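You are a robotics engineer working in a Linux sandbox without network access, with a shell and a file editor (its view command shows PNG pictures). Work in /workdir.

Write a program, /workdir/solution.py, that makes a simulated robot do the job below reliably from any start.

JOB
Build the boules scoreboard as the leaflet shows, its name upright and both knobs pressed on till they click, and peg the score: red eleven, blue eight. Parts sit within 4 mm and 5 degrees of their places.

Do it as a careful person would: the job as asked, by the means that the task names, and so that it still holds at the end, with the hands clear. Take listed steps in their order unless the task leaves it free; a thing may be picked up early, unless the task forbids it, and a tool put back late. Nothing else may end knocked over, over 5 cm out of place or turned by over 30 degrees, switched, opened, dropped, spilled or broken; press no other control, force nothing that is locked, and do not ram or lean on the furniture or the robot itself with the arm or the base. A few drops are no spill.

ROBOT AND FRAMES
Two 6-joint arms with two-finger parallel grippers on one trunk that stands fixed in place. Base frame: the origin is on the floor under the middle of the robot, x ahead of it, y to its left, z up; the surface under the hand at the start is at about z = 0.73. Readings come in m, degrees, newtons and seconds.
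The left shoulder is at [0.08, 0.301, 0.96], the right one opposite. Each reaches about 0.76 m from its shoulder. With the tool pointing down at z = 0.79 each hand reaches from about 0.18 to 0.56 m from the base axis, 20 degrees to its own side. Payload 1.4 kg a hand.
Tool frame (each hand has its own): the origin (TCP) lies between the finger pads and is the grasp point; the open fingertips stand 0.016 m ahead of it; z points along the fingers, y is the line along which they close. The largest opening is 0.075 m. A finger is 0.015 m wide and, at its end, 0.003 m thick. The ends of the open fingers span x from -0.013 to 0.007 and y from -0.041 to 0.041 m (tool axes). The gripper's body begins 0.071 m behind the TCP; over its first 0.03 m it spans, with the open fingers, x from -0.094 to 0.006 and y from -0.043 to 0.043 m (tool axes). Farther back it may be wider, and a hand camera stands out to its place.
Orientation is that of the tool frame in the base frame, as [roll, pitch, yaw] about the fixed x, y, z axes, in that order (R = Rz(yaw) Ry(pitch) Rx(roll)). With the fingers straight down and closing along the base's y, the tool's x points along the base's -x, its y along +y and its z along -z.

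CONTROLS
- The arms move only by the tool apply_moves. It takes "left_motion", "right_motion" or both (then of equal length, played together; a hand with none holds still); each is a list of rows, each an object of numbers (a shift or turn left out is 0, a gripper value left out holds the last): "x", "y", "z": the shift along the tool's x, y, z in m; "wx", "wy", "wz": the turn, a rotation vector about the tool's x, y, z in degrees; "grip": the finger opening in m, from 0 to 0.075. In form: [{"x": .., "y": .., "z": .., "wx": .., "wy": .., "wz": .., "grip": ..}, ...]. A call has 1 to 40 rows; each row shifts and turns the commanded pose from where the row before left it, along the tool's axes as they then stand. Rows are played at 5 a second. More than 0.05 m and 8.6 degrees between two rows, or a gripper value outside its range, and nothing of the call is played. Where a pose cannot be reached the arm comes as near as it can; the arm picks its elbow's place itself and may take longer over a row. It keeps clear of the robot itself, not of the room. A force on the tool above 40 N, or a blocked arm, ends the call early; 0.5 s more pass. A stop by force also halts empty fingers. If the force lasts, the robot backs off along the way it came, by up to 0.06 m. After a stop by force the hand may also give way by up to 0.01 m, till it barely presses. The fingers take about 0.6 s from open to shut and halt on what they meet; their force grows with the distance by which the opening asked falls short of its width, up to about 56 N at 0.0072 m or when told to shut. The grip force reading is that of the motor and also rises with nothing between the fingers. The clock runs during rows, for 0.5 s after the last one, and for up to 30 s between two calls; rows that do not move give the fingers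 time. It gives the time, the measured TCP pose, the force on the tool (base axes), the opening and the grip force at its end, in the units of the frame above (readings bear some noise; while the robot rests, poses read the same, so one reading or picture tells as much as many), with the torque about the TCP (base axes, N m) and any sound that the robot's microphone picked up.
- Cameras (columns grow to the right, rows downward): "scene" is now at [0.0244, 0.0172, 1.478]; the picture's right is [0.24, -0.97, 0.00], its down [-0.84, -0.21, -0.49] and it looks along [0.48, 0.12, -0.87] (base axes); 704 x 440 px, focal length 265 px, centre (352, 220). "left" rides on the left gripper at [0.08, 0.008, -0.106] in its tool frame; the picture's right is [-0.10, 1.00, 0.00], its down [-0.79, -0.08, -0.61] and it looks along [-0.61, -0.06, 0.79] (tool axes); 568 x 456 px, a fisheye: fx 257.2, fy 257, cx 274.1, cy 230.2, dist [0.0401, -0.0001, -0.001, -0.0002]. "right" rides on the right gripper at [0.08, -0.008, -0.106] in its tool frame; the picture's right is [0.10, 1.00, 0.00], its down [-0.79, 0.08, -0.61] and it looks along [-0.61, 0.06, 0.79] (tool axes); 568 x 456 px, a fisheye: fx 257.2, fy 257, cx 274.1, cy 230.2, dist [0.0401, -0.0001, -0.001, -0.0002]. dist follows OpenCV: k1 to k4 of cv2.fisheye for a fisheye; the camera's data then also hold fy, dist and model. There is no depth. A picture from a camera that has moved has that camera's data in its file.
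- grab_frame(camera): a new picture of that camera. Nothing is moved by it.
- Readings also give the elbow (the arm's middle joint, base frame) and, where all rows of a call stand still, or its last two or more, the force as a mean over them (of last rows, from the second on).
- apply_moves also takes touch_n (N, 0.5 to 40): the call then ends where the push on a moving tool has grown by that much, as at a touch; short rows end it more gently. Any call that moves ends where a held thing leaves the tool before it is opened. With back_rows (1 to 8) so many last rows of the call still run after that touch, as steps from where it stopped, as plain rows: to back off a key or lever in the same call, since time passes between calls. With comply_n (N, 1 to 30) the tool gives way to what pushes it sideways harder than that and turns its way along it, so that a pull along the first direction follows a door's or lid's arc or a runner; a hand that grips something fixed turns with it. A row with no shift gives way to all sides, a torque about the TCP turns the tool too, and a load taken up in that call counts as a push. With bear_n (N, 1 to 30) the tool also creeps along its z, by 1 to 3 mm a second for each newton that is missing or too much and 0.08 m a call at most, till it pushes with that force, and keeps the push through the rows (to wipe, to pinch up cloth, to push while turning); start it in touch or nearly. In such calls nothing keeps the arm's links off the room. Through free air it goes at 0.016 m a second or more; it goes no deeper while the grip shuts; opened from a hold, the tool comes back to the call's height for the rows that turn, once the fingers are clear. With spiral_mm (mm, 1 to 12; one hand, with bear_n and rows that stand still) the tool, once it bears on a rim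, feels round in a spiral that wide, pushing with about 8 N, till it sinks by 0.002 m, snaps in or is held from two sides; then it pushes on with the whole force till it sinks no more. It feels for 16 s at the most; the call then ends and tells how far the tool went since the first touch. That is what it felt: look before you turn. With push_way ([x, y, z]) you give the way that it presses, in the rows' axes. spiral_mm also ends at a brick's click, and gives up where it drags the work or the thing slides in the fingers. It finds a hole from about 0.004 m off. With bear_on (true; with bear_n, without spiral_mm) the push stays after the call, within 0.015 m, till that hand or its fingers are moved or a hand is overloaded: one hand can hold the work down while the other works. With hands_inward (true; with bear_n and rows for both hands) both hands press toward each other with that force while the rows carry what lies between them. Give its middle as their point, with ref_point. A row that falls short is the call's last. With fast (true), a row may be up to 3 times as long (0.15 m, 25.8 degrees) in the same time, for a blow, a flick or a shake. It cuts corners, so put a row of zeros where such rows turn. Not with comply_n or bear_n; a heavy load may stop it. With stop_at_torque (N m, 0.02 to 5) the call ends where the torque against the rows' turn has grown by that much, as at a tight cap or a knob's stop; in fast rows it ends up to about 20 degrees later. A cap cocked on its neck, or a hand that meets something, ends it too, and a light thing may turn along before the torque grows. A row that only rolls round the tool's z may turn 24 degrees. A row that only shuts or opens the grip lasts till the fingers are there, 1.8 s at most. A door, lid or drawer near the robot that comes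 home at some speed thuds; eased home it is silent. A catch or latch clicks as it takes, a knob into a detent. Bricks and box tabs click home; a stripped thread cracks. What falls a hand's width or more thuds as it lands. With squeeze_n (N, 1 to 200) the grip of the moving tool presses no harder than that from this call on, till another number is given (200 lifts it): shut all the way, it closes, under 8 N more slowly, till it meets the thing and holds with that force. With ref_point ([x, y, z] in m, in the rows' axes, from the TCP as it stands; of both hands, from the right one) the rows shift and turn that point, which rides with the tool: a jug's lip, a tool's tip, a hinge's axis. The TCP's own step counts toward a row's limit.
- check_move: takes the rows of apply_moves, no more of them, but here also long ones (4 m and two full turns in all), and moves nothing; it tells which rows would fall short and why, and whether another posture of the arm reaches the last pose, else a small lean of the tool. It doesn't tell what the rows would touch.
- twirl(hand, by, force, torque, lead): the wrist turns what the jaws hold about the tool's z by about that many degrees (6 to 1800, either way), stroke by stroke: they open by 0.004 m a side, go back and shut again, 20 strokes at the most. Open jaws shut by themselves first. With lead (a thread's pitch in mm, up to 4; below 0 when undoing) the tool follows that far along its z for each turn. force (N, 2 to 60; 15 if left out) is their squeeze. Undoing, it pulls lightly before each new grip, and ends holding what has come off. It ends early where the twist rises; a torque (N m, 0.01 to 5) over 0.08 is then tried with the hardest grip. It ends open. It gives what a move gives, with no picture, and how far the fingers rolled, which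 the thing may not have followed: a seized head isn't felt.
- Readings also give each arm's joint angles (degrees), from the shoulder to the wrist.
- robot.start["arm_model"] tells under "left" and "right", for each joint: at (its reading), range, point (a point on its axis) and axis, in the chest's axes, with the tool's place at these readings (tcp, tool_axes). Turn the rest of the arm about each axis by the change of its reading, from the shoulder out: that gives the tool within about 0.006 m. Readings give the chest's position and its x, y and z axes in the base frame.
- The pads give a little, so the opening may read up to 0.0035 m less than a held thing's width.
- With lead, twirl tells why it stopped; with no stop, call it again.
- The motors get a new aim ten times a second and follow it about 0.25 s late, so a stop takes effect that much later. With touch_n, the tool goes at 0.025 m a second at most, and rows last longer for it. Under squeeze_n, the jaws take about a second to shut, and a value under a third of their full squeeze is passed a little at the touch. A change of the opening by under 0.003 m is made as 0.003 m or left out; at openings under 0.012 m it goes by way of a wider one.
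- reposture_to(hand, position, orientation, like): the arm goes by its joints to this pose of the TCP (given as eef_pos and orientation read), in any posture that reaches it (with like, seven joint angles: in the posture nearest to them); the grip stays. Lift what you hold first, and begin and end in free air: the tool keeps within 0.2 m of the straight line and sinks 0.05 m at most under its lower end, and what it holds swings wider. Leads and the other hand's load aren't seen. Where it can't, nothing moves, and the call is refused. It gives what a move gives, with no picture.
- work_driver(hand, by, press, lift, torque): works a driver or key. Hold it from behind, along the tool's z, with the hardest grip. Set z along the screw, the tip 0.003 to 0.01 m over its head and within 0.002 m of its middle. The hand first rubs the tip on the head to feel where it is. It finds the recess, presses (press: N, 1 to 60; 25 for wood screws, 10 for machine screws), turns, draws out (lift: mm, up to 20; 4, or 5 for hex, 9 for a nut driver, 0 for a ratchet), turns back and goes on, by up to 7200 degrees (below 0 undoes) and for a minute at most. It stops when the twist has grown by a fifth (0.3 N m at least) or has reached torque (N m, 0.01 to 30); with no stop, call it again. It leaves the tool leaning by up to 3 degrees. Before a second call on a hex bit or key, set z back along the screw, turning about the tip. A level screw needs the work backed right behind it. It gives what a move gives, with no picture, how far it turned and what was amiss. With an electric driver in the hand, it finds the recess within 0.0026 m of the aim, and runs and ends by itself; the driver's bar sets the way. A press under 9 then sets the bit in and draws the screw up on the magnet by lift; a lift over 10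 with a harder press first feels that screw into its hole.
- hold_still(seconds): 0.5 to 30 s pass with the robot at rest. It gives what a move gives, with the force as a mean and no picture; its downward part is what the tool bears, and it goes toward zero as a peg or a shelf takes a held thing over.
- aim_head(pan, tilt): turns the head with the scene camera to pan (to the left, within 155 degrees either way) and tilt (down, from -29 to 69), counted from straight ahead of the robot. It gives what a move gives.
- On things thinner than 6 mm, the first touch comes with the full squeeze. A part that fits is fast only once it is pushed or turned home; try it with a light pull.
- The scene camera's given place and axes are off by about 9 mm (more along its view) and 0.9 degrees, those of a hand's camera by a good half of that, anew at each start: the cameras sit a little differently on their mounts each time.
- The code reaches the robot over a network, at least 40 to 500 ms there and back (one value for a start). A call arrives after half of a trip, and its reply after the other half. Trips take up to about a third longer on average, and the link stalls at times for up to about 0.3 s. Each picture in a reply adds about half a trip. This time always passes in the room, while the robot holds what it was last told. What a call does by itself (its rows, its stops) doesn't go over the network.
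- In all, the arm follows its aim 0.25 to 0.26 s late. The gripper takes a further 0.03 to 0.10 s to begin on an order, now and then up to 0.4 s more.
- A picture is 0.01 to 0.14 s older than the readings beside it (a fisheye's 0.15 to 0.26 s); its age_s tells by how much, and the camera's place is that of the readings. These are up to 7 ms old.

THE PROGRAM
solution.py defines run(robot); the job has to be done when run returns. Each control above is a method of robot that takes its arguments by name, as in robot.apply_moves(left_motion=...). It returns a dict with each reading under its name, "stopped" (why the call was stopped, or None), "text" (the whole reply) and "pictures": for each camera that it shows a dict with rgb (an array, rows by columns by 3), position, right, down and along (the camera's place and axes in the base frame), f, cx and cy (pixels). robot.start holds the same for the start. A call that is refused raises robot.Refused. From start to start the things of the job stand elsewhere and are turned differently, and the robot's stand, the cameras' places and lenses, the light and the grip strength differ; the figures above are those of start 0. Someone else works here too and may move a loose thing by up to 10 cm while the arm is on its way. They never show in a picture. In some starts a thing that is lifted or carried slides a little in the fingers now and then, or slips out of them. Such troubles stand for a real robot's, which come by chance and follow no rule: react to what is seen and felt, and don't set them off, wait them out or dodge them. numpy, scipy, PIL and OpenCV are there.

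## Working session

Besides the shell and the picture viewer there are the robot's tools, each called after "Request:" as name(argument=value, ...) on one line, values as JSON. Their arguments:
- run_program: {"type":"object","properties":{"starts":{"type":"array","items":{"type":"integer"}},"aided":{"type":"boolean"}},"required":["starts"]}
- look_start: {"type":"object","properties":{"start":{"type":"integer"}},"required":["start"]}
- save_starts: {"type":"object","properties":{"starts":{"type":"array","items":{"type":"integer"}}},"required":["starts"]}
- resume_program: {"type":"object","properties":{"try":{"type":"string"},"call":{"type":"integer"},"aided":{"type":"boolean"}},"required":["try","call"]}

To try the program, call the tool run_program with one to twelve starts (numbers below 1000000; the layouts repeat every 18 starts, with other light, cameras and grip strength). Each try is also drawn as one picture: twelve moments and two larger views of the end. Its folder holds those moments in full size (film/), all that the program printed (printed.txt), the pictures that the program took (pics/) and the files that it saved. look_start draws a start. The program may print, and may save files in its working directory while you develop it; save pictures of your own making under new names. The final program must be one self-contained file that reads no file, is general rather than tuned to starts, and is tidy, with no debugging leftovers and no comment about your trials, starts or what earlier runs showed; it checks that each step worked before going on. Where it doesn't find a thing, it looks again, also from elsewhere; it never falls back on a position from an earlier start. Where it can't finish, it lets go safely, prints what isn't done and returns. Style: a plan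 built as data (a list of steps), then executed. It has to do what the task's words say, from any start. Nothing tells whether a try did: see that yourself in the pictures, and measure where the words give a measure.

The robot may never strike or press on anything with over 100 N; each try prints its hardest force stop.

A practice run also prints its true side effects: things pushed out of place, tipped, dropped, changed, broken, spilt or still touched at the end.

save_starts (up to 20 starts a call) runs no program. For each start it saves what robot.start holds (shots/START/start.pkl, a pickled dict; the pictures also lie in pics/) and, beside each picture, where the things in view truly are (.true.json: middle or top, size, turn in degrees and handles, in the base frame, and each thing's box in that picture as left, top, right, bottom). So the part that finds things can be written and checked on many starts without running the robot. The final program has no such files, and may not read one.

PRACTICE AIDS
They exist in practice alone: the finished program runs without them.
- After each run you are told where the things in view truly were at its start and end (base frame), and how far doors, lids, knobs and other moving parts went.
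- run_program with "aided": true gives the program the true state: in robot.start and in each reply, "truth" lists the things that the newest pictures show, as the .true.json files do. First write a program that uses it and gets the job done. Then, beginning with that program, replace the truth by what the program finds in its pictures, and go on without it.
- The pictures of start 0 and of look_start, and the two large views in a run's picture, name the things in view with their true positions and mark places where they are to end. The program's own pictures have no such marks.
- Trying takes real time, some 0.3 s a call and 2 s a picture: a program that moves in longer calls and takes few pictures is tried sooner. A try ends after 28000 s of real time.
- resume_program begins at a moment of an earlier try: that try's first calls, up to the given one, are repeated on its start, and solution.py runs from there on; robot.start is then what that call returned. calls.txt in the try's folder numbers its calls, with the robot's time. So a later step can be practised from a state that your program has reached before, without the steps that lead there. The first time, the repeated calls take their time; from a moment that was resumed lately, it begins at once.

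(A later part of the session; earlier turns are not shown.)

```bash
cd /workdir; cat src/f_paths.py src/i_plan.py
```

```text
# ---------------------------------------------------------------- paths and moves

STRIDE = np.array([7, 7, 6, 4, 3, 2]) * MM      # about how far a degree of each joint moves the hand
STANDOFF = 0.045                                # from where the fingers go straight to a thing


def blocks_of(solids, grow=0.0):
    return [(T, low - grow, high + grow) for shape, T in solids for low, high in shape.blocks]


class Space:
    """What an arm has to keep clear of: the table, some things, the robot and perhaps the other arm."""
    BERTH = hand_berth()

    def __init__(self, arm, gaps, things, other=None, load=None):
        self.arm, self.spheres = arm, hand_spheres(*gaps)
        if load:
            spheres = load.shape.spheres()
            self.spheres = np.vstack([self.spheres, np.c_[apply(load.rel, spheres[:, :3]), 1.2 * spheres[:, 3]]])
        self.blocks = blocks_of([(thing.shape, thing.pose) for thing in things]) + blocks_of(other.solids() if other else [], 0.012)

    def gaps(self, q, tips_down=False):
        """The least gaps to the things and the table; with tips_down the fingers may just touch the table."""
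        centres, radii = self.arm.spheres(q, self.spheres)
        heights = centres[..., 2] - radii - TABLE
        if tips_down:
            heights[(radii < 0.006) & (heights > -0.0005)] = 1.0
        radii = radii + 0.003 * (radii > 0.018)
        return np.minimum(heights.min(-1) - 0.003, distances(centres, radii, self.blocks))

    def freedom(self, q):
        """Above 0 where the arm is off its joints' limits, the trunk and itself."""
        centres, radii = self.arm.spheres(q, self.BERTH, as_read=True)
        trunk = distances(centres[..., 8:, :], radii[8:], blocks_of([(TRUNK, np.eye(4))]))
        own = norm(centres[..., 11:, None, :] - centres[..., None, :5, :], axis=-1) - radii[11:, None] - radii[:5]
        limits = self.arm.chain.slack(q + self.arm.joints.q - self.arm.q)
        return np.minimum(np.minimum(trunk - 0.008, own.min((-1, -2)) - 0.004), (limits - 2) * 0.003)

    def excess(self, q, margin):
        return np.minimum(self.gaps(q) - margin, self.freedom(q))

    def _waypoints(self, ends, count, random):
        """Joint angles near the ends and between them: some with the hand shifted, some with the arm drawn in."""
        q = ends[0] + np.clip(random.uniform(-0.4, 1.4, (count, 1)), 0, 1) * (ends[1] - ends[0])
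        sizes, normal, uniform = random.uniform(0.05, 1, (count, 1)), random.normal, random.uniform
        steps = normal(size=(count, 3)) * 0.05 + uniform(0, 0.25, (count, 1)) * Z
        shifted = self.arm.angles(move(sizes * steps) @ self.arm.pose(q) @ move(-sizes * uniform(0, 0.15, (count, 1)) * Z))
        tucked = np.c_[q[:, 0], uniform(-30, 10, count), uniform(70, 120, count), uniform(20, 70, count), np.full(count, 90), q[:, 5]]
        return np.vstack([shifted, q + sizes * (tucked - q)]) + np.tile(sizes, (2, 1)) * normal(size=(2 * count, 6)) * (5, 3, 3, 8, 10, 12)

    def route(self, start, goal, random):
        """The corners of a clear way in joint angles, with the widest of some margins that there is a way for."""
        ends = np.array([start, goal])

        def length(*way):
            return norm(np.diff(way, axis=0) * STRIDE, axis=1).sum() + 0.05 * len(way)

        def clear(a, b):
            q = np.linspace(a, b, int(norm((b - a) * STRIDE) / 0.008) + 2)
            # Where an end is tight, the way has to widen from there.
            needed = (tight + 0.15 * norm((q[:, None] - ends) * STRIDE, axis=-1)).min(1)
            return (self.excess(q, margin) > np.minimum(needed, 0)).all()

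        def cut(way):
            far = next((k for k in range(len(way) - 1, 1, -1) if clear(way[0], way[k])), 1)
            return way if len(way) < 3 else way[:1] + cut(way[far:])

        for margin, count in ((0.025, 50), (0.015, 80), (0.008, 250), (0.002, 400)):
            tight = self.excess(ends, margin) - 0.002
            if clear(start, goal):
                return ends
            nodes, trees, found = self._waypoints(ends, count, random), ([[start]], [[goal]]), []
            for node in random.permutation(nodes[self.excess(nodes, margin) > 0]):
                ways = [next((way + [node] for way in sorted(tree, key=lambda way: length(way[-1], node))[:2] if clear(way[-1], node)), None)
                        for tree in trees]
                if all(ways):
                    found.append(cut(ways[0] + ways[1][-2::-1]))
                    if len(found) == 5:
                        break
                else:
                    for tree, way in zip(trees, ways):
                        tree += [way] if way else []
            if found:
                return min(found, key=lambda way: length(*way))
        raise NoWay("no clear way")


def eased(distance, degrees, pace):
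    """The shares of a way that start and end gently; pace 1 is the fastest."""
    count = math.ceil(max(distance / 0.036, degrees / 6.2, 1e-6) / pace * math.pi / 2 + 0.5)
    return (1 - np.cos(np.linspace(0, math.pi, count + 1)[1:])) / 2


class Mover:
    """Moves the arms through the world."""

    def __init__(self, world):
        self.world, self.random = world, np.random.default_rng(1)

    def other(self, arm):
        return self.world.arms[arm is self.world.arms[0]]

    def space(self, arm):
        return Space(arm, [arm.gap], [thing for thing in self.world.known() if thing is not arm.load], self.other(arm), arm.load)

    def play(self, arm, orders):
        """Sends commands to an arm; the last reply."""
        steps = arm.rows(orders)
        for k in range(0, len(steps), 40):
            rows, orders = zip(*steps[k:k + 40])
            reply = self.world.call("apply_moves", **{arm.hand + "_motion": list(rows)})
            arm.order = orders[-1]
            if reply["stopped"] or "out of reach" in reply["text"]:
                arm.order = arm.joints.q
                raise Trouble(reply["stopped"] or "out of reach")
        return reply

    def fingers(self, arm, gap, **options):
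        reply = self.world.call("apply_moves", **{arm.hand + "_motion": [{"grip": float(min(gap, OPEN))}]}, **options)
        if reply["stopped"] or "out of reach" in reply["text"]:
            arm.order = arm.joints.q
        return reply

    def travel(self, arm, goal):
        """Goes to joint angles round all that is in the way."""
        if norm((goal - arm.q) * STRIDE) < 0.012:
            return
        pace = 1.0 if not arm.load else 0.4 if arm.load.kind is KINDS["foot"] else 0.65
        ends, path = self.space(arm).route(arm.q, goal, self.random), []
        for a, b in zip(ends, ends[1:]):
            poses = arm.pose(np.linspace(a, b, 11))
            path += [a + (b - a) * share for share in eased(*10 * np.max(apart(poses[1:], poses[:-1]), 1), pace)]
        arm.trim = np.zeros(6)
        self.play(arm, arm.orders(path))

    def straight(self, arm, pose, pace):
        path = arm.angles(between(arm.tool.pose, pose, eased(*apart(arm.tool.pose, pose), pace)))
        if not arm.chain.can_follow(np.vstack([arm.q, path]) + arm.joints.q - arm.q):
            raise NoWay("out of reach")
        return path

    def glide(self, arm, pose, pace=0.25):
        """Goes straight to a pose of the tool; the last reply."""
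        return self.play(arm, arm.orders(self.straight(arm, pose, pace)))

    def approach(self, arm, pose, tolerance):
        """Glides to a pose, and drives on those joints that friction has left short, unless the table is met."""
        ways = np.sign(arm.angles(pose) - arm.q)
        for _ in range(4):
            if self.glide(arm, pose)[arm.hand + "_force"][2] > 6:
                return self.relax(arm)
            if apart(pose, arm.tool.pose)[0] < tolerance:
                return
            errors = np.clip(arm.angles(pose) - arm.q, -1, 1)
            arm.trim, ways = arm.trim + 0.6 * errors * (np.sign(errors) == ways), np.sign(errors)

    def back_off(self, arm):
        """Draws open fingers back from a thing, or slides them off it aslant where there is no room for that."""
        space, turns = self.space(arm), turn(Y, [0, 25, -25, 50, -50, 75, -75])
        poses = arm.tool.pose @ turns @ shift(z=-STANDOFF) @ inv(turns)
        for k in np.argsort(space.excess(arm.angles(poses), -0.003) < 0, kind="stable"):
            try:
                return self.glide(arm, poses[k])
            except NoWay:
                continue

    def settle(self, arm, pose, tolerance, way, point=(0, 0, 0)):
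        """Lines a point of the tool up with a pose along a way, in free air; a dying tremble frees the joints of their friction."""
        tremble = np.linspace(3, 0, 12)[:, None] * (-1) ** np.arange(12)[:, None] * arm.friction(arm.q)
        for gain in (0.7, 0.5, 0.3):
            miss = apply(pose, point) - apply(arm.tool.pose, point)
            if norm(miss - 0.6 * (miss @ way) * way) < tolerance and apart(pose, arm.tool.pose)[1] < 0.3 + 0.3 * tolerance / MM:
                break
            orders = arm.orders(self.straight(arm, pose, 0.25), rubs=False)
            self.play(arm, np.vstack([orders, orders[-1] + tremble]))
            arm.trim = arm.trim + gain * np.clip(arm.angles(pose) - arm.q, -2, 2)

    def stir(self, arm, pose, point, way, force, radius, sway):
        """Bears on a point of the tool along a way, while it circles round its place and the tool sways about it (degrees: tilt, spin)."""
        time = np.arange(24) + self.random.uniform(0, 100)
        swell = np.interp(np.arange(24), [0, 14, 20, 23], [0.4, 1, 1, 0.2])
        centre, sideways = apply(pose, point), circle(way, 1)[0]
        offsets, tilts = (turn(way, time * rate)[:, :3, :3] @ sideways * swell[:, None] for rate in (45, -33))
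        spins = swell * np.sin(time * 1.25)
        sways = np.array([twist(np.r_[0, 0, 0, np.radians(sway[0] * tilt + sway[1] * spin * way)]) for tilt, spin in zip(tilts, spins)])
        path = arm.angles(move(centre + radius * offsets) @ sways @ move(-centre) @ pose)
        self.play(arm, arm.orders(path) + ramp(np.arange(1, 25), 0, 4)[:, None] * arm.strain(path[0], force * way, point))

    def relax(self, arm, force=0 * Z):
        """Lets whatever the hand touches take its load, and presses on it with no more than a force."""
        arm.burden = 0.0
        order = arm.joints.q + arm.trim + arm.strain(arm.q, force, np.zeros(3))
        self.play(arm, np.linspace(arm.order, order, 3 + int(np.abs(arm.order - order).max() / 3))[1:])

    def park(self, arm):
        self.travel(arm, arm.polar(80, 0.2, 0.99, 10))

    def viewpoints(self, arm, point, distance, space):
        """Joint angles at which an arm's camera has a point in clear view past its fingers, and the camera's poses."""
        count, uniform = 2500, self.random.uniform
        axes = hand_axes(heading(point - arm.chain.base) + uniform(-60, 60, count), uniform(-25, 85, count), uniform(-70, 70, count))
        sight = unit(np.c_[uniform(-0.4, 0.4, count), uniform(-0.65, -0.1, count), np.ones(count)]) * distance * uniform(0.8, 1.6, (count, 1))
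        q = arm.angles(move(point) @ axes @ move(-apply(arm.camera.rel, sight)))
        q = q[arm.chain.slack(q) > 6]
        q = q[space.excess(q, 0.03) > 0]
        return q, arm.pose(q) @ arm.camera.rel

    def observe(self, arm, points, across, avoid=(), thing=None):
        """Brings an arm's camera to see some points, looking across the line of sight from another place; whether it could."""
        space, centre = self.space(arm), np.mean(points, 0)
        space.blocks += blocks_of(avoid, 0.005)
        q, cameras = self.viewpoints(arm, centre, 0.17 + 0.4 * norm(points[-1] - points[0]), space)
        seen, eyes = apply(inv(cameras), points), cameras[:, :3, 3]
        sights = unit(centre - eyes)
        scores = ramp(angle(seen, Z), 46, 36).min(1) * ramp(seen[..., 1] / seen[..., 2], 0.3, 0).min(1) / norm(seen, axis=-1).max(1)
        scores *= (norm(np.cross(sights, unit(centre - across)), axis=1) + 0.4) * ramp(-sights[:, 2], -0.3, 0.35) * ramp(-sights[:, 2], 1.4, 0.7)
        probes = np.vstack([point + 0.008 * circle(Z, 6) + 0.004 * Z for point in points])
        best = np.argsort(-scores)[:60]
        scores = [scores[k] * (0.1 + np.mean(~self.world.hides(eyes[k], probes, [self.other(arm).load, thing]))) for k in best]
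        for k in best[np.argsort(scores)[::-1][:3]]:
            try:
                self.travel(arm, q[k])
                return True
            except NoWay:
                continue
        return False


# ---------------------------------------------------------------- the plan

@dataclass(eq=False)
class Step:
    words: str
    action: object           # what the job does,
    check: object            # and how it tells that this is done
    arguments: tuple = ()


def placing(words, name):
    return Step(words, Job.place, Job.is_placed, (name,))


PLAN = [
    Step("look over the table", Job.survey, Job.is_surveyed),
    Step("know where all parts are", Job.find, Job.knows_all),
    Step("choose the board's site", Job.choose_site, Job.has_site),
    Step("make room for the board", Job.clear_site, Job.has_room),
    placing("lay the foot ready", "foot"),
    placing("stand the red post on the left", "red post"),
    placing("stand the blue post on the right", "blue post"),
    placing("slide the slate between the posts", "slate"),
    placing("put the name bar on, upright", "name bar"),
    placing("press the left knob on till it clicks", "first knob"),
    placing("press the right knob on till it clicks", "second knob"),
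    placing("stand the chalk in its hole", "chalk"),
    placing("lay the jack on its ring", "jack"),
    placing(f"peg red {SCORE['red']}", "first peg"),
    placing(f"peg blue {SCORE['blue']}", "second peg"),
    Step("look the board over", Job.inspect, Job.is_inspected),
]
TRIES = 8


def execute(job, plan):
    """Does the first step that isn't done, again and again; the steps that are left when one has had all its tries."""
    tries, farthest = Counter(), 0
    while True:
        left = list(itertools.dropwhile(lambda step: step.check(job, *step.arguments), plan))
        if len(plan) - len(left) > farthest:
            tries, farthest = Counter(), len(plan) - len(left)
        if not left or tries[left[0]] == TRIES:
            return left
        step = left[0]
        tries[step] += 1
        try:
            for arm in job.world.arms:
                if arm.load:
                    job.look_at_load(arm, arm.hand)
            step.action(job, *step.arguments)
        except Trouble as trouble:
            print(f"{step.words}: {trouble}")


def run(robot):
    job = Job(World(robot))
    try:
        left = execute(job, PLAN)
    finally:
        job.stand_down()
    left = [step.words for step in left if not step.check(job, *step.arguments)]
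    print("Not done: " + "; ".join(left) if left else "The board is built and the score is pegged.")
```

```bash
cd /workdir; cat src/g_grips.py
```

```text
# ---------------------------------------------------------------- the board, and grips that lead there

@dataclass
class Seat:
    """A part's place on the board."""
    pose: np.ndarray         # in the foot's frame
    bases: tuple = ()        # the parts that it goes into
    depth: float = 0.0       # how far it goes in
    tips: tuple = ((0, 0, 0),)       # the part's points that go in first
    sway: tuple = (0.8, 0.0)         # degrees of tilt and spin that help it in
    touch: float = 1.5       # newtons with which it feels for the hole
    way: tuple = (0, 0, -1)  # in the part's frame
    slides: tuple = (0.0,)   # how far short of its place it may be let go
    clicks: bool = False


def make_seats():
    """In the leaflet's order."""
    posts = {colour + " post": move(mortise(colour) * MM) for colour in SIDE}
    centre = sum(posts.values()) / 2
    seats = {"foot": Seat(np.eye(4), depth=0.02)}
    seats.update({name: Seat(pose, ("foot",), TENON * MM, [-TENON * MM * Z], (0.8, 1.5)) for name, pose in posts.items()})
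    seats["slate"] = Seat(centre, tuple(posts), POST_HEIGHT * MM, [-0.041 * X, 0.041 * X], (0.3, 1.2), 1.0,
                          slides=(0, 0.01, 0.02, 0.03, 0.045))
    seats["name bar"] = Seat(centre @ shift(z=POST_HEIGHT * MM), tuple(posts), 0.034, [-0.065 * X, 0.065 * X], (0.5, 0.8))
    for number, (name, pose) in zip(("first", "second"), posts.items()):
        seats[number + " knob"] = Seat(pose @ shift(z=(POST_HEIGHT + BAR_HEIGHT) * MM), (name,), 0.010, clicks=True)
    seats["chalk"] = Seat(move(np.r_[CHALK_HOLE, FOOT_TOP - 18] * MM), ("foot",), 0.018, touch=1.0)
    seats["jack"] = Seat(move(np.r_[RING, 41.5] * MM), ("foot",), 0.004, [-0.0145 * Z], touch=0.8)
    for number, colour, (name, pose) in zip(("first", "second"), SIDE, posts.items()):
        seats[number + " peg"] = Seat(pose @ move(score_hole(SCORE[colour]) * MM) @ LYING, (name,), 0.016, [0.016 * Z],
                                      touch=0.7, way=Z)
    return seats


SEATS = make_seats()
LIFT, REGRASP = 0.03, 5.0


class Stop:
    """Where a part is taken or left: its equally good poses, their ways out, and whether it is pressed there."""

    def __init__(self, kind, pose, out=LIFT * Z, slides=(0.0,), pressed=False):
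        slides = np.repeat(slides, len(kind.twins))
        self.twins = np.resize(kind.twins, (len(slides), 4, 4))
        self.poses = move(slides[:, None] * unit(out)) @ pose @ self.twins
        self.outs, self.slides, self.pressed = out - slides[:, None] * unit(out), slides, pressed
        self.things = None       # what stands round it, where that isn't what stands there now


def seat_stop(name, pose, slides=None):
    seat = SEATS[name]
    return Stop(KINDS[PARTS[name]], pose, -pose[:3, :3] @ seat.way * (seat.depth + 0.02), slides or seat.slides, seat.clicks)


@dataclass
class Leg:
    """One carry of a part: the grip is on the part turned by twin; it ends in one of a stop's poses."""
    arm: Arm
    grip: Grip
    twin: np.ndarray
    stop: Stop
    choice: int


class Transfer:
    """Finds the arm and grip that take a part to its goal, by way of free spots on the table where need be.

    Costs are kept in rows with a column for each arm and grip. Reserve keeps the joints so many more degrees off their limits.
    """

    def __init__(self, arms, body, things, reserve=0.0):
        self.arms, self.body, self.things = arms, body, [thing for thing in things if thing is not body]
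        self.holder = next((arm for arm in arms if arm.load is body), None)
        grips = list(body.kind.grips) + ([Grip(self.holder.hold, self.holder.gap, 0.0)] if self.holder else [])
        self.columns, self.grips = list(itertools.product(arms, grips)), np.array([grip.pose for grip in grips])
        self.widths = np.array([grip.width for grip in grips])
        bulky = hand_spheres()
        fits = distances(apply(self.grips, bulky[:, :3]), bulky[:, 3], blocks_of([(body.shape, np.eye(4))])) > 0.003
        self.fixed = np.tile([grip.cost if fit else np.inf for grip, fit in zip(grips, fits)], 2)
        for failed, pose in body.failures:
            self.fixed += np.concatenate([3 * (arm is failed) * ramp(apart(pose, self.grips)[1], 45, 0) for arm in arms])
        # Limits are eased for a part in the hand, which never sits quite as it was planned.
        self.reserve, self.ease = (-2.0, 0.002) if self.holder else (reserve, 0.0)
        if self.holder:
            self.fixed[[len(grips) - 1, -1]] = np.inf

    def costs(self, stop, exact=True, wanted=None):
        """The cost of each column at a stop, and its best pose; only exact ones heed what is in the way."""
        tools = stop.poses[:, None] @ self.grips
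        wanted = np.ones(len(self.columns), bool) if wanted is None else wanted
        table = np.full((len(tools), 2, len(self.grips)), np.inf)
        for (k, some), width in itertools.product(enumerate(wanted.reshape(2, -1)), np.unique(self.widths)):
            rows, columns = np.nonzero((tools[..., 2, 2] < (-0.8 if stop.pressed else 0.35)) & some & (self.widths == width))
            if len(rows):
                table[rows, k, columns] = self._costs(self.arms[k], width, tools[rows, columns], stop.outs[rows], stop, exact)
        table = table.reshape(len(tools), -1) + stop.slides[:, None] / 0.012
        return table.min(0), table.argmin(0)

    def _costs(self, arm, width, tools, outs, stop, exact):
        """The cost of tool poses at a stop: of the worst place on the part's way out and on the open fingers' way back."""
        opening, things = min(width + 2 * self.body.kind.spare, OPEN), stop.things or self.things
        spaces = Space(arm, [width, opening], things), Space(arm, [opening], things)
        lowest = (tools[:, 2, :3] @ spaces[1].spheres[:, :3].T - spaces[1].spheres[:, 3]).min(-1) + tools[:, 2, 3]
        cost = np.where(lowest > TABLE - 0.0005 - self.ease, 0.0, np.inf)
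        for back, out in [(0, 0), (0, 1), (1, 0), (0, 0.2), (0.4, 0), (0, 0.5)][:6 if exact else 2]:
            live, space = np.isfinite(cost), spaces[back > 0]
            q = arm.angles(move(out * outs[live]) @ tools[live] @ shift(z=-back * STANDOFF))
            slack = arm.chain.slack(q) - self.reserve
            here = np.where(slack > 4, 2 * ramp(slack, 22, 4) + np.abs(q[:, 4] - 90) / 60 + np.abs(q[:, 5]) / 200, np.inf)
            k = np.isfinite(here)
            if stop.pressed and not back + out:
                here[k] += 12 * ramp(arm.strength(q[k]), 28, 12)
            if exact and k.any():
                gaps, freedom = space.gaps(q[k], tips_down=True), space.freedom(q[k]) - 0.001 * self.reserve
                clear = (gaps > 0.001 - self.ease) & (freedom > 0)
                here[k] += np.where(clear, 2 * ramp(gaps, 0.012, 0) + ramp(freedom, 0.015, 0), np.inf)
            cost[live] = np.maximum(cost[live], here)
        return cost

    def source(self):
        """The cost of having the part in each column's grip, and the twin to take."""
        body = self.body
        if self.holder:
            held = [arm is self.holder and grip is self.columns[-1][1] for arm, grip in self.columns]
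            return np.where(held, 0, np.inf), np.zeros(len(held), int)
        costs, twins = self.costs(seat_stop(body.name, body.pose, [0.0]) if body.seated else Stop(body.kind, body.pose))
        return costs + self.fixed, twins

    def outlook(self, rough):
        """About the cost of having the part in each column's grip, after regrasps at spots with these rough costs."""
        held = self.source()[0]
        for _ in range(2 if len(rough) else 0):
            held = np.minimum(held, (rough + (rough + held).min(1, keepdims=True)).min(0) + self.fixed + REGRASP)
        return held

    def plan(self, goal, spots, direct=True):
        """The next leg of the way; spots gives the free spots when they are needed."""
        (start, twins), stops, tables = self.source(), [goal], [self.costs(goal)]
        column, best = int(np.argmin(start + tables[0][0])), 0
        if not direct or (start + tables[0][0])[column] > REGRASP + 4:
            stops += spots()
            tables += [self.costs(stop, exact=False) for stop in stops[1:]]
            column, best = self._detour(start, stops, tables, direct)
        return Leg(*self.columns[column], self.body.kind.twins[twins[column]], stops[best], tables[best][1][column])

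    def anywhere(self, spots):
        """The easiest leg to one of some spots."""
        start, twins = self.source()
        rough = [(start + self.costs(stop, False, np.isfinite(start))[0]).min() for stop in spots]
        for k in np.argsort(rough)[:60]:
            end, choices = self.costs(spots[k], True, np.isfinite(start))
            column = int(np.argmin(start + end))
            if np.isfinite((start + end)[column]):
                return Leg(*self.columns[column], self.body.kind.twins[twins[column]], spots[k], choices[column])
        raise NoGrip("no grip moves the " + self.body.name)

    def _detour(self, start, stops, tables, direct):
        """The first column and stop of the cheapest way with up to three regrasps; stops get exact when they are chosen."""
        exact = {0}
        while True:
            C = np.array([table[0] for table in tables])
            levels = [np.r_[0, np.full(len(C) - 1, np.inf)]]
            for _ in range(3):
                onward = (C + levels[-1][:, None]).min(0)
                levels.append(np.r_[0, (C[1:] + onward + self.fixed).min(1) + REGRASP])
            entry, chain = start, []
            for level in levels[::-1]:
                totals = C + level[:, None] + entry
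                totals[0] += 0 if direct or chain else np.inf
                stop, column = np.unravel_index(np.argmin(totals), totals.shape)
                if np.isinf(totals[stop, column]):
                    raise NoGrip("no grip takes the " + self.body.name + " to its place")
                chain.append((int(column), int(stop)))
                entry = C[stop] + self.fixed
                if stop == 0:
                    break
            rough = {stop for _, stop in chain} - exact
            if not rough:
                return chain[0]
            for stop in rough:
                tables[stop] = self.costs(stops[stop])
            exact |= rough


@dataclass(eq=False)
class Ghost:
    """A shape where a thing is going to be."""
    shape: Shape
    pose: np.ndarray


WORK_ROOM = Shape().box((-150, -95, 0), (150, 110, 220))


class Table:
    """The stretch of table that the things stand on, with a hand's width more at its ends, and the board's site on it."""

    def __init__(self, world, random):
        self.world, self.random, self.site = world, random, None
        points = np.vstack([apply(thing.pose, corners(*block))[:, :2] for thing in world.known() for block in thing.shape.blocks])
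        inner, along = 0.8 * points + 0.1 * (points.min(0) + points.max(0)), 0.16 * world.things["leaflet"].pose[:2, 0]
        self.bounds = ConvexHull(np.vstack([points, inner + along, inner - along])).equations

    def carries(self, body, poses):
        points = apply(poses, corners(*body.shape.blocks[0]))[..., :2]
        return (points @ self.bounds[:, :2].T + self.bounds[:, 2]).max((-1, -2)) < 0.02

    def fixtures(self):
        return [thing for thing in self.world.known() if not thing.kind.grips or thing.parent is self.world.things["holder"]]

    def loose(self):
        """The parts that lie on the table, but for the foot."""
        return [body for body in self.world.known() if body.kind.grips and body.parent is None and body.name != "foot"]

    def standing(self, name, site):
        """What will stand round a part when its turn has come."""
        before = list(SEATS)[:list(SEATS).index(name)]
        return ([thing for thing in self.fixtures() if thing.name not in before + [name]]
                + [Ghost(KINDS[PARTS[other]].shape, site @ SEATS[other].pose) for other in before])

    def in_the_way(self, body, sites):
        """Whether a loose thing lies where the board is to be built; those that go in first may lie closer."""
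        spheres = body.shape.spheres()
        centres = apply(inv(sites) @ body.pose, spheres[:, :3])
        shape, margin = (KINDS["foot"].shape, 0.025) if "post" in body.name else (WORK_ROOM, 0.0)
        return distances(centres, spheres[:, 3], blocks_of([(shape, np.eye(4))])) < margin

    def spots(self, body, count=240, rest=None):
        """Free places to lay a part down in; the slate can't be taken up from the table, and a fallen knob may stay on its side."""
        if body.name == "slate" and rest is None:
            return []
        rests = body.kind.rests[:1 + (body.tumbled and body.kind is KINDS["knob"])] if rest is None else [rest]
        x, y, yaw = self.random.uniform((0.1, -0.5, 0), (0.65, 0.7, 360), (30000, 3)).T
        poses = shift(x, y, TABLE) @ turn(Z, yaw) @ np.resize(rests, (len(x), 4, 4))
        poses = poses[self.carries(body, poses)]
        others = [thing for thing in self.world.known() if thing is not body]
        if self.site is not None and body.name != "foot":
            others = others + [Ghost(KINDS["foot"].shape if "post" in body.name else WORK_ROOM, self.site)]
        return [Stop(body.kind, pose) for pose in poses[~self.world.crowded(body, poses, 0.03, others)][:count]]

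    def choose_site(self):
        """Where all parts go in most easily, and the fewest have to be moved; the foot's own place is the first site."""
        things, fixtures = self.world.things, self.fixtures()
        x, y, yaw = grid(np.arange(0.34, 0.54, 0.02), np.arange(-0.2, 0.55, 0.025), np.arange(-150, 10, 10))
        sites = shift(x, y, TABLE) @ turn(Z, yaw)
        sites = sites[self.carries(things["foot"], sites) & ~self.world.crowded(things["foot"], sites, 0.04, fixtures)]
        sites = np.concatenate([[self.world.at_rest(things["foot"])], sites])
        moving = REGRASP * (sum(self.in_the_way(body, sites) for body in self.loose()) + (np.arange(len(sites)) > 0))
        transfers = {name: Transfer(self.world.arms, things[name], fixtures, 3.0) for name in SEATS}
        rough = {name: np.array([transfers[name].costs(stop, False)[0] for stop in self.spots(things[name], 60)]) for name in SEATS}
        outlooks = {name: transfers[name].outlook(rough[name]) for name in SEATS}

        def cost(name, site, exact):
            transfer, outlook = transfers[name], outlooks[name]
            transfer.things = self.standing(name, site)
            if exact and not (things[name] in self.loose() and self.in_the_way(things[name], site)):
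                outlook = transfer.outlook(rough[name])
            goal = seat_stop(name, site @ SEATS[name].pose)
            return min((transfer.costs(goal, exact, np.isfinite(outlook))[0] + outlook).min(), 60)

        totals, order = moving, ["slate", "red post", "blue post", "foot"]
        for names, keep in ((order[:1], 500), (order[1:], 200), ([name for name in SEATS if name not in order], 200)):
            totals = totals + [sum(cost(name, site, False) for name in names) for site in sites]
            best = np.argsort(totals)[:keep]
            sites, totals, moving = sites[best], totals[best], moving[best]
        # What a site turns out to cost more than was thought, its neighbours will too.
        exact, least = np.zeros(len(sites), bool), totals[0]
        while not exact[np.argmin(totals)] and (exact.sum() < 12 or totals[exact].min() > least + 45) and exact.sum() < 40:
            k = np.argmin(totals)
            distance, degrees = apart(sites, sites[k])
            more = moving[k] + sum(cost(name, sites[k], True) for name in SEATS) - totals[k]
            totals = totals + min(more, 25) * np.exp(-(distance / 0.04) ** 2 - (degrees / 20) ** 2) * ~exact
            totals[k] += max(more - 25, 0)
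            exact[k] = True
        self.site = sites[np.argmin(np.where(exact, totals, np.inf))]
```

```bash
cd /workdir; cat src/b_shapes.py
```

```text
# ---------------------------------------------------------------- the parts' models (millimetres)

MM = 0.001
CUES = ("crease", "hole", "dark", "steel", "white", "wood", "red", "blue", "yellow", "orange", "brown")


class Shape:
    """A thing's looks and bulk: edges to find in pictures, and convex solids. Built in millimetres."""

    def __init__(self):
        self.solids, self.blocks, self.rods, self.balls = [], [], [], []
        self.edges = np.zeros((0, 17))

    def solid(self, vertices):
        vertices = np.asarray(vertices, float) * MM
        planes = ConvexHull(vertices).equations
        self.solids.append(planes[np.unique(planes.round(5), axis=0, return_index=True)[1]])
        self.blocks.append((vertices.min(0), vertices.max(0)))
        return self

    @property
    def middle(self):
        return np.mean(self.blocks[0], axis=0)

    def spheres(self):
        """Centres and radii of spheres that fill the blocks."""
        rows = []
        for low, high in self.blocks:
            radius = (high - low).min() / 2
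            counts = np.ceil((high - low - 2 * radius) / max(1.6 * radius, 0.012) - 1e-6).astype(int) + 1
            centres = grid(*[np.linspace(a + radius, b - radius, n) for a, b, n in zip(low, high, counts)])
            rows.append(np.column_stack(centres + [np.full(counts.prod(), radius)]))
        return np.vstack(rows)

    def _edge(self, points, along, out, face, other, cue):
        columns = [np.broadcast_to(np.asarray(v, float), points.shape) for v in (along, out, face, other)]
        labels = np.tile([CUES.index(cue), norm(points[1] - points[0]) * MM], (len(points), 1))
        self.edges = np.vstack([self.edges, np.hstack([points * MM, labels] + columns)])

    def line(self, a, b, out, face, other, cue, gap=4):
        """A straight edge between two faces; out points away from the stuff that cue names."""
        a, b = np.asarray(a, float), np.asarray(b, float)
        points = np.linspace(a, b, max(3, round(norm(b - a) / gap)) + 2)[1:-1]
        self._edge(points, unit(b - a), out, face, other, cue)
        return self

    def box(self, low, high, cue=None, skip=()):
        """skip names the faces, like "-z", whose edges don't show."""
        ends = np.array([low, high], float)
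        for u, i, j in itertools.product(range(3), (0, 1), (0, 1)):
            v = (u + 1) % 3
            if cue and "-+"[i] + "xyz"[u] not in skip and "-+"[j] + "xyz"[v] not in skip:
                a, b = ends.copy()
                a[u] = b[u] = ends[i, u]
                a[v] = b[v] = ends[j, v]
                one, two = np.eye(3)[u] * (2 * i - 1), np.eye(3)[v] * (2 * j - 1)
                self.line(a, b, one + two, one, two, cue)
        return self.solid(corners(low, high))

    def patch(self, centre, u, v, cue, gap=2):
        """A rectangle with the half sides u and v, in the face that looks along u x v."""
        face = unit(np.cross(u, v))
        for out, along in ((u, v), (-u, v), (v, u), (-v, u)):
            self.line(centre + out - along, centre + out + along, out, face, face, cue, gap)
        return self

    def hole(self, centre, face, radius, count):
        rim = circle(face, count)
        self._edge(centre + radius * rim, np.cross(face, rim), rim, face, face, "hole")
        return self

    def rod(self, x, y, low, high, radius, cue, rims=()):
        """An upright cylinder; rims lists the ends (-1, 1) that show."""
        self.rods.append((np.array([x, y, low]) * MM, np.array([x, y, high]) * MM, radius * MM, CUES.index(cue)))
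        ring = circle(Z, 24)
        for end in rims:
            centre = np.array([x, y, high if end > 0 else low])
            self._edge(centre + radius * ring, np.cross(Z, ring), ring + end * Z, end * Z, ring, cue)
        return self.solid(np.vstack([radius * circle(Z, 12) + (x, y, z) for z in (low, high)]))

    def ball(self, z, radius, cue):
        self.balls.append((z * MM * Z, radius * MM, CUES.index(cue)))
        return self.solid(np.vstack([radius * (math.cos(a) * circle(Z, 8) + math.sin(a) * Z) + z * Z
                                     for a in (-1.3, -0.65, 0, 0.65, 1.3)]))

    def outline(self, eye):
        """The edge points that face an eye, as rows of place, cue, spacing, direction and outward way."""
        E = self.edges.copy()
        view = unit(eye - E[:, :3])
        facing = np.sort([(view * E[:, 11:14]).sum(1), (view * E[:, 14:17]).sum(1)], axis=0)
        flat = (E[:, 11:14] * E[:, 14:17]).sum(1) > 0.99
        E[(facing[0] > 0) & ~flat, 3] = CUES.index("crease")
        rows = [E[np.where(flat | (facing[0] > 0), facing[0] > 0.15, facing[1] > 0), :11]]
        for a, b, radius, cue in self.rods:
            off = (eye - a) * (1, 1, 0)
            c = min(radius / max(norm(off), 1e-6), 1.0)
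            line = np.linspace(a, b, max(3, round(norm(b - a) / 0.002)) + 2)[1:-1]
            for side in (-1, 1) if c < 0.9 else ():
                out = c * unit(off) + side * math.sqrt(1 - c * c) * np.cross(Z, unit(off))
                rows.append(np.hstack([line + radius * out, np.tile(np.r_[cue, 0.002, Z, out], (len(line), 1))]))
        for centre, radius, cue in self.balls:
            view, c = unit(eye - centre), min(radius / norm(eye - centre), 0.99)
            ring = circle(view, 48)
            out = c * view + math.sqrt(1 - c * c) * ring
            rows.append(np.hstack([centre + radius * out, np.tile([cue, radius / 8], (48, 1)), np.cross(view, ring), out]))
        return np.vstack(rows)

    def hides(self, eye, points, grow):
        """Which points lie in or behind the solids, grown by so much, as seen from the eye."""
        hidden = np.zeros(len(points), bool)
        for planes in self.solids:
            start = planes[:, :3] @ eye + planes[:, 3] - grow
            if start.max() > 0:
                slope = (points - eye) @ planes[:, :3].T + 1e-12
                t = -start / slope
                hidden |= np.where(slope < 0, t, 0).max(1) < np.where(slope >= 0, t, 1).min(1).clip(0, 1)
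        return hidden


FOOT_TOP, HOLDER_TOP, POST_HEIGHT, BAR_HEIGHT, TENON = 25.6, 22.0, 165.0, 24.0, 18.0
SIDE = {"red": -1, "blue": 1}
CHALK_HOLE, RING = (25.0, -26.0), (-25.0, -26.0)


def mortise(colour):
    return np.array([65.0 * SIDE[colour], 22.0, FOOT_TOP])


def score_hole(points):
    """Even scores run up a post's left side and odd ones up its right."""
    return np.array([10.0 if points % 2 else -10.0, -9.0, 16.0 + 21.0 * (points // 2)])


def foot_shape():
    """It stands on z = 0 with its front to -y; so do the other parts."""
    shape = Shape().box((-110, -52, 0), (110, 52, FOOT_TOP), "wood")
    for colour in SIDE:
        shape.patch(mortise(colour), 16.5 * X, 6.3 * Y, "hole")
    return shape.hole(np.r_[CHALK_HOLE, FOOT_TOP], Z, 6.4, 20).rod(*RING, FOOT_TOP, 31, 15, "crease", (1,))


def post_shape(colour):
    left, right = sorted((20 * SIDE[colour], -26 * SIDE[colour]))
    shape = Shape().box((left, -9, 0), (right, 9, POST_HEIGHT), colour)
    for points in range(14):
        shape.hole(score_hole(points), -Y, 2.7, 8)
    return shape.box((-16, -6, -TENON), (16, 6, 0), "wood", ("+z",)).rod(0, 0, POST_HEIGHT, POST_HEIGHT + 34, 4, "wood")


def bar_shape():
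    shape = Shape().box((-95, -12, 0), (95, 12, BAR_HEIGHT), "wood")
    for x in (-65, 65):
        shape.hole(np.array([x, 0, BAR_HEIGHT]), Z, 4.4, 16).hole(x * X, -Z, 4.4, 16)
    return shape


def leaflet_shape():
    """A panel that leans back from its lower edge; its brown plan view stands out."""
    up = np.array([0, math.sin(math.radians(28)), math.cos(math.radians(28))])
    plan = 101.5 * X + 50 * up
    shape = Shape().patch(153 * up, 210 * X, 149 * up, "white", 12).patch(plan, 72.5 * X, 34 * up, "wood", 4)
    shape.solid([plan + x * X + h * up + y * Y for x in (-72.5, 72.5) for h in (-34, 34) for y in (0, 5)])
    for k in range(8):
        shape.solid([x * X + (37.7 * k + h) * up + y * Y for x in (-210, 210) for h in (0, 37.7) for y in (0, 170 - 22 * k)])
    return shape


@dataclass
class Grip:
    pose: np.ndarray         # the tool's, in the thing's frame
    width: float
    cost: float


def pinches(width, points, closing, ahead, tilts, pads, cost):
    """Grips that close along an axis, tilted about it from ahead, with a point at a place (x, z) on the pads."""
    grips = []
    for point, tilt, (x, z), side in itertools.product(points, tilts, pads, (1, -1)):
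        way = turn(closing, tilt)[:3, :3] @ ahead
        pose = frame([np.cross(side * closing, way), side * closing, way], np.array(point) * MM) @ shift(-x * MM, 0, -z * MM)
        grips.append(Grip(pose, width * MM, cost(point, tilt) + 0.1 * (z - pads[0][1])))
    return grips


def resting(shape, *turns):
    """The shape, turned in these ways, with its middle over the origin and its lowest point on z = 0."""
    poses = []
    for T in turns:
        T = T @ move(-shape.middle)
        lowest = min(apply(T, corners(*block))[:, 2].min() for block in shape.blocks)
        poses.append(shift(z=-lowest) @ T)
    return poses


@dataclass(eq=False)
class Kind:
    """What is known of a kind of thing beforehand."""
    shape: Shape
    cue: str                 # the stuff that it is sought by
    rests: list              # how it can lie on the table, the usual way first
    twins: np.ndarray        # turns that leave it the same
    grips: list = ()
    squeeze: float = 50.0
    weight: float = 0.1
    spare: float = 0.008     # between it and each open finger
    contrast: float = 1.0    # how well its edges show


SAME, HALVES, ROUND = turn(Z, [0]), turn(Z, [0, 180]), turn(Z, np.arange(0, 360, 15))
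UPRIGHT, LYING = np.eye(4), turn(X, -90)


def make_kinds():
    foot, bar, holder = foot_shape(), bar_shape(), Shape().box((-110, -25, 0), (110, 25, HOLDER_TOP), "brown")
    slate, leaflet = Shape().box((-43.5, -3, 0), (43.5, 3, 160), "dark"), leaflet_shape()
    jack, chalk = Shape().ball(0, 15, "orange"), Shape().rod(0, 0, 0, 60, 6, "white", (-1, 1))
    knob = Shape().ball(19, 15, "steel").rod(0, 0, 0, 10, 12.5, "steel", (-1,))
    peg = Shape().rod(0, 0, -15.7, 0, 7.2, "yellow", (-1, 1)).rod(0, 0, -17.3, -15.7, 5.6, "yellow", (-1,)).rod(0, 0, 0, 16, 2.5, "wood", (1,))
    walls = [pinches(2 * half, [(x, y, FOOT_TOP) for x in (-65, 65)], Y, -Z, span(30, 5), [(-4, -0.5)], lambda p, t: abs(t) / 12)
             for y, half in ((40.1, 11.9), (-18.1, 33.9))]
    kinds = {
        "foot": Kind(foot, "wood", resting(foot, UPRIGHT), SAME, walls[0] + walls[1], 200, 4.8, 0.0035),
        "bar": Kind(bar, "wood", resting(bar, UPRIGHT, LYING), HALVES,
                    pinches(24, [(x, 0, 12) for x in span(30, 15)], Y, -Z, span(60, 10), [(0, 4), (0, 8)], lambda p, t: abs(p[0]) / 30),
                    200, 0.8),
        "holder": Kind(holder, "brown", resting(holder, UPRIGHT), SAME),
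        "leaflet": Kind(leaflet, "wood", resting(leaflet, UPRIGHT), SAME),
        "slate": Kind(slate, "dark", resting(slate, LYING, UPRIGHT), HALVES,
                      pinches(6, [(x, 0, z) for x in span(24, 12) for z in (146, 153)], Y, -Z, span(80, 5), [(0, 3)],
                              lambda p, t: abs(p[0]) / 30 + (p[2] - 146) / 20), 200, 2.2),
        "jack": Kind(jack, "orange", resting(jack, UPRIGHT), (ROUND[:, None] @ turn(X, span(60, 15))).reshape(-1, 4, 4),
                     pinches(30, [(0, 0, 0)], X, -Z, [0], [(0, 4), (0, 8)], lambda p, t: 0), 25),
        "chalk": Kind(chalk, "white", resting(chalk, LYING, UPRIGHT), ROUND,
                      pinches(12, [(0, 0, 44), (0, 0, 52)], X, -Z, np.arange(0, 121, 10), [(0, 4), (0, 9), (2, 11.5)],
                              lambda p, t: (p[2] - 44) / 20)
                      + pinches(60, [(0, 0, 30)], Z, Y, span(40, 10), [(1, 9)], lambda p, t: 3), 35),
        "knob": Kind(knob, "steel", resting(knob, UPRIGHT, turn(X, -82)), ROUND,
                     pinches(30, [(0, 0, 19)], X, -Z, np.r_[0:41:10, 46, 52, 60:101:10], [(-1, 2), (0, 7)], lambda p, t: t / 60)
                     + pinches(34, [(0, 0, 17)], Z, Y, span(30, 15), [(0, 4)], lambda p, t: 2)
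                     + pinches(37, [(1, 0, 16)], unit(X - Z), Y, span(30, 15), [(0, 4)], lambda p, t: 4)
                     + pinches(37, [(-1, 0, 16)], unit(X + Z), Y, span(30, 15), [(0, 4)], lambda p, t: 4),
                     200, 0.6, contrast=0.92),
        "peg": Kind(peg, "yellow", resting(peg, LYING, UPRIGHT), ROUND,
                    pinches(14, [(0, 0, -12), (0, 0, -9)], X, Z, np.arange(40, 131, 5), [(1, 9), (2, 11), (3, 12)], lambda p, t: t / 60)
                    + pinches(33.5, [(0, 0, -0.75)], Z, Y, span(40, 10), [(1, 8)], lambda p, t: 2), 40, contrast=0.87),
    }
    for colour in SIDE:
        post = post_shape(colour)
        kinds[colour] = Kind(post, colour, resting(post, *(LYING @ turn(Z, [0, 180, 90, -90]))), SAME,
                             pinches(46, [(-3 * SIDE[colour], 0, z) for z in range(30, 141, 15)], X, Y, np.arange(-70, 41, 5),
                                     [(0, 4), (0, 8)], lambda p, t: abs(p[2] - 70) / 60), 200, 0.95)
    return kinds


KINDS = make_kinds()
PARTS = {"foot": "foot", "red post": "red", "blue post": "blue", "holder": "holder", "name bar": "bar", "slate": "slate",
         "leaflet": "leaflet", "jack": "jack", "chalk": "chalk", "first knob": "knob", "second knob": "knob",
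         "first peg": "peg", "second peg": "peg"}
IN_HOLDER = {"slate": (-55, 0, 6), "chalk": (32, 0, 6), "jack": (86, 0, 37)}


# ---------------------------------------------------------------- the robot's model

OPEN = 0.075
CAMERA_MOUNTS = {"left": twist(np.r_[0.0795, 0.0078, -0.1068, np.radians([-28.5, -31.4, 91.7])]),
                 "right": twist(np.r_[0.0795, -0.0076, -0.1059, np.radians([-30.6, -27.75, 81.05])])}
JAW_OUTLINE = [
    [(-42.7, -37.5, -39.1), (-16.3, -37.5, -0.8), (-3.7, -37.5, 13.2), (5.6, -37.5, 13.4)],
    [(7.2, -39.6, 13.5), (8, -44.2, -14.3), (7.9, -61.8, -55.9), (7.2, -62.5, -63.5), (-21.4, -63, -63.3)],
    [(7.2, 37.5, 14.1), (-3.9, 37.5, 13.9), (-16.7, 37.5, 0.6), (-28, 37.5, -17.3)],
    [(-25.3, 59.4, -70.5), (6.2, 61.2, -69.1), (4.7, 62.2, -51.8), (7.2, 59.6, -49.1), (7.4, 44.5, -13.8), (7.3, 39.9, 12.3)],
    [(7.4, 26.4, -65.2), (8.2, 5, -65.7)],
    [(-41, -30.2, -98.6), (-39.3, -29.1, -89.2)],
    [(-31.7, 27.3, -91.2), (-30.9, 27.7, -99.4)],
]
FINGER_PROFILE = [(14, -5, 3), (6, -12, 5), (-4, -20, 7), (-15, -27, 10), (-29, -37, 16), (-45, -48, 22), (-61, -62, 26)]
PALM = Shape().box((-94, -43, -105), (8, 43, -64)).rod(-44, 0, -215, -105, 31, "dark").box((-14, -22, -135), (101, 22, -110))
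FINGERS = {side: Shape().solid([(x, side * y, z) for z, far, thick in FINGER_PROFILE + [(-70, -62, 25)]
                                for x, y in ((far, 0), (8, 0), (8, thick - 1), (0.4 * far, thick - 1))]) for side in (-1, 1)}
TRUNK = Shape().box((-70, -450, 815), (165, 450, 892)).box((-60, -45, 892), (40, 45, 1330))
LIMB, WRIST = Shape().box((-20, -42, -42), (280, 42, 42)), Shape().box((-30, -35, -35), (100, 35, 95))


def jaw_shape(hand):
    """The open jaws' outline as their own camera sees it; the right hand mirrors the left."""
    shape, mirror = Shape(), 1 if hand == "left" else -1
    for line in JAW_OUTLINE:
        line = np.array(line) * (1, mirror, 1)
        for a, b in zip(line, line[1:]):
            view = unit(CAMERA_MOUNTS[hand][:3, 3] / MM - a)
            shape.line(a, b, mirror * np.cross(b - a, view), view, view, "dark", 2.5)
    return shape
```

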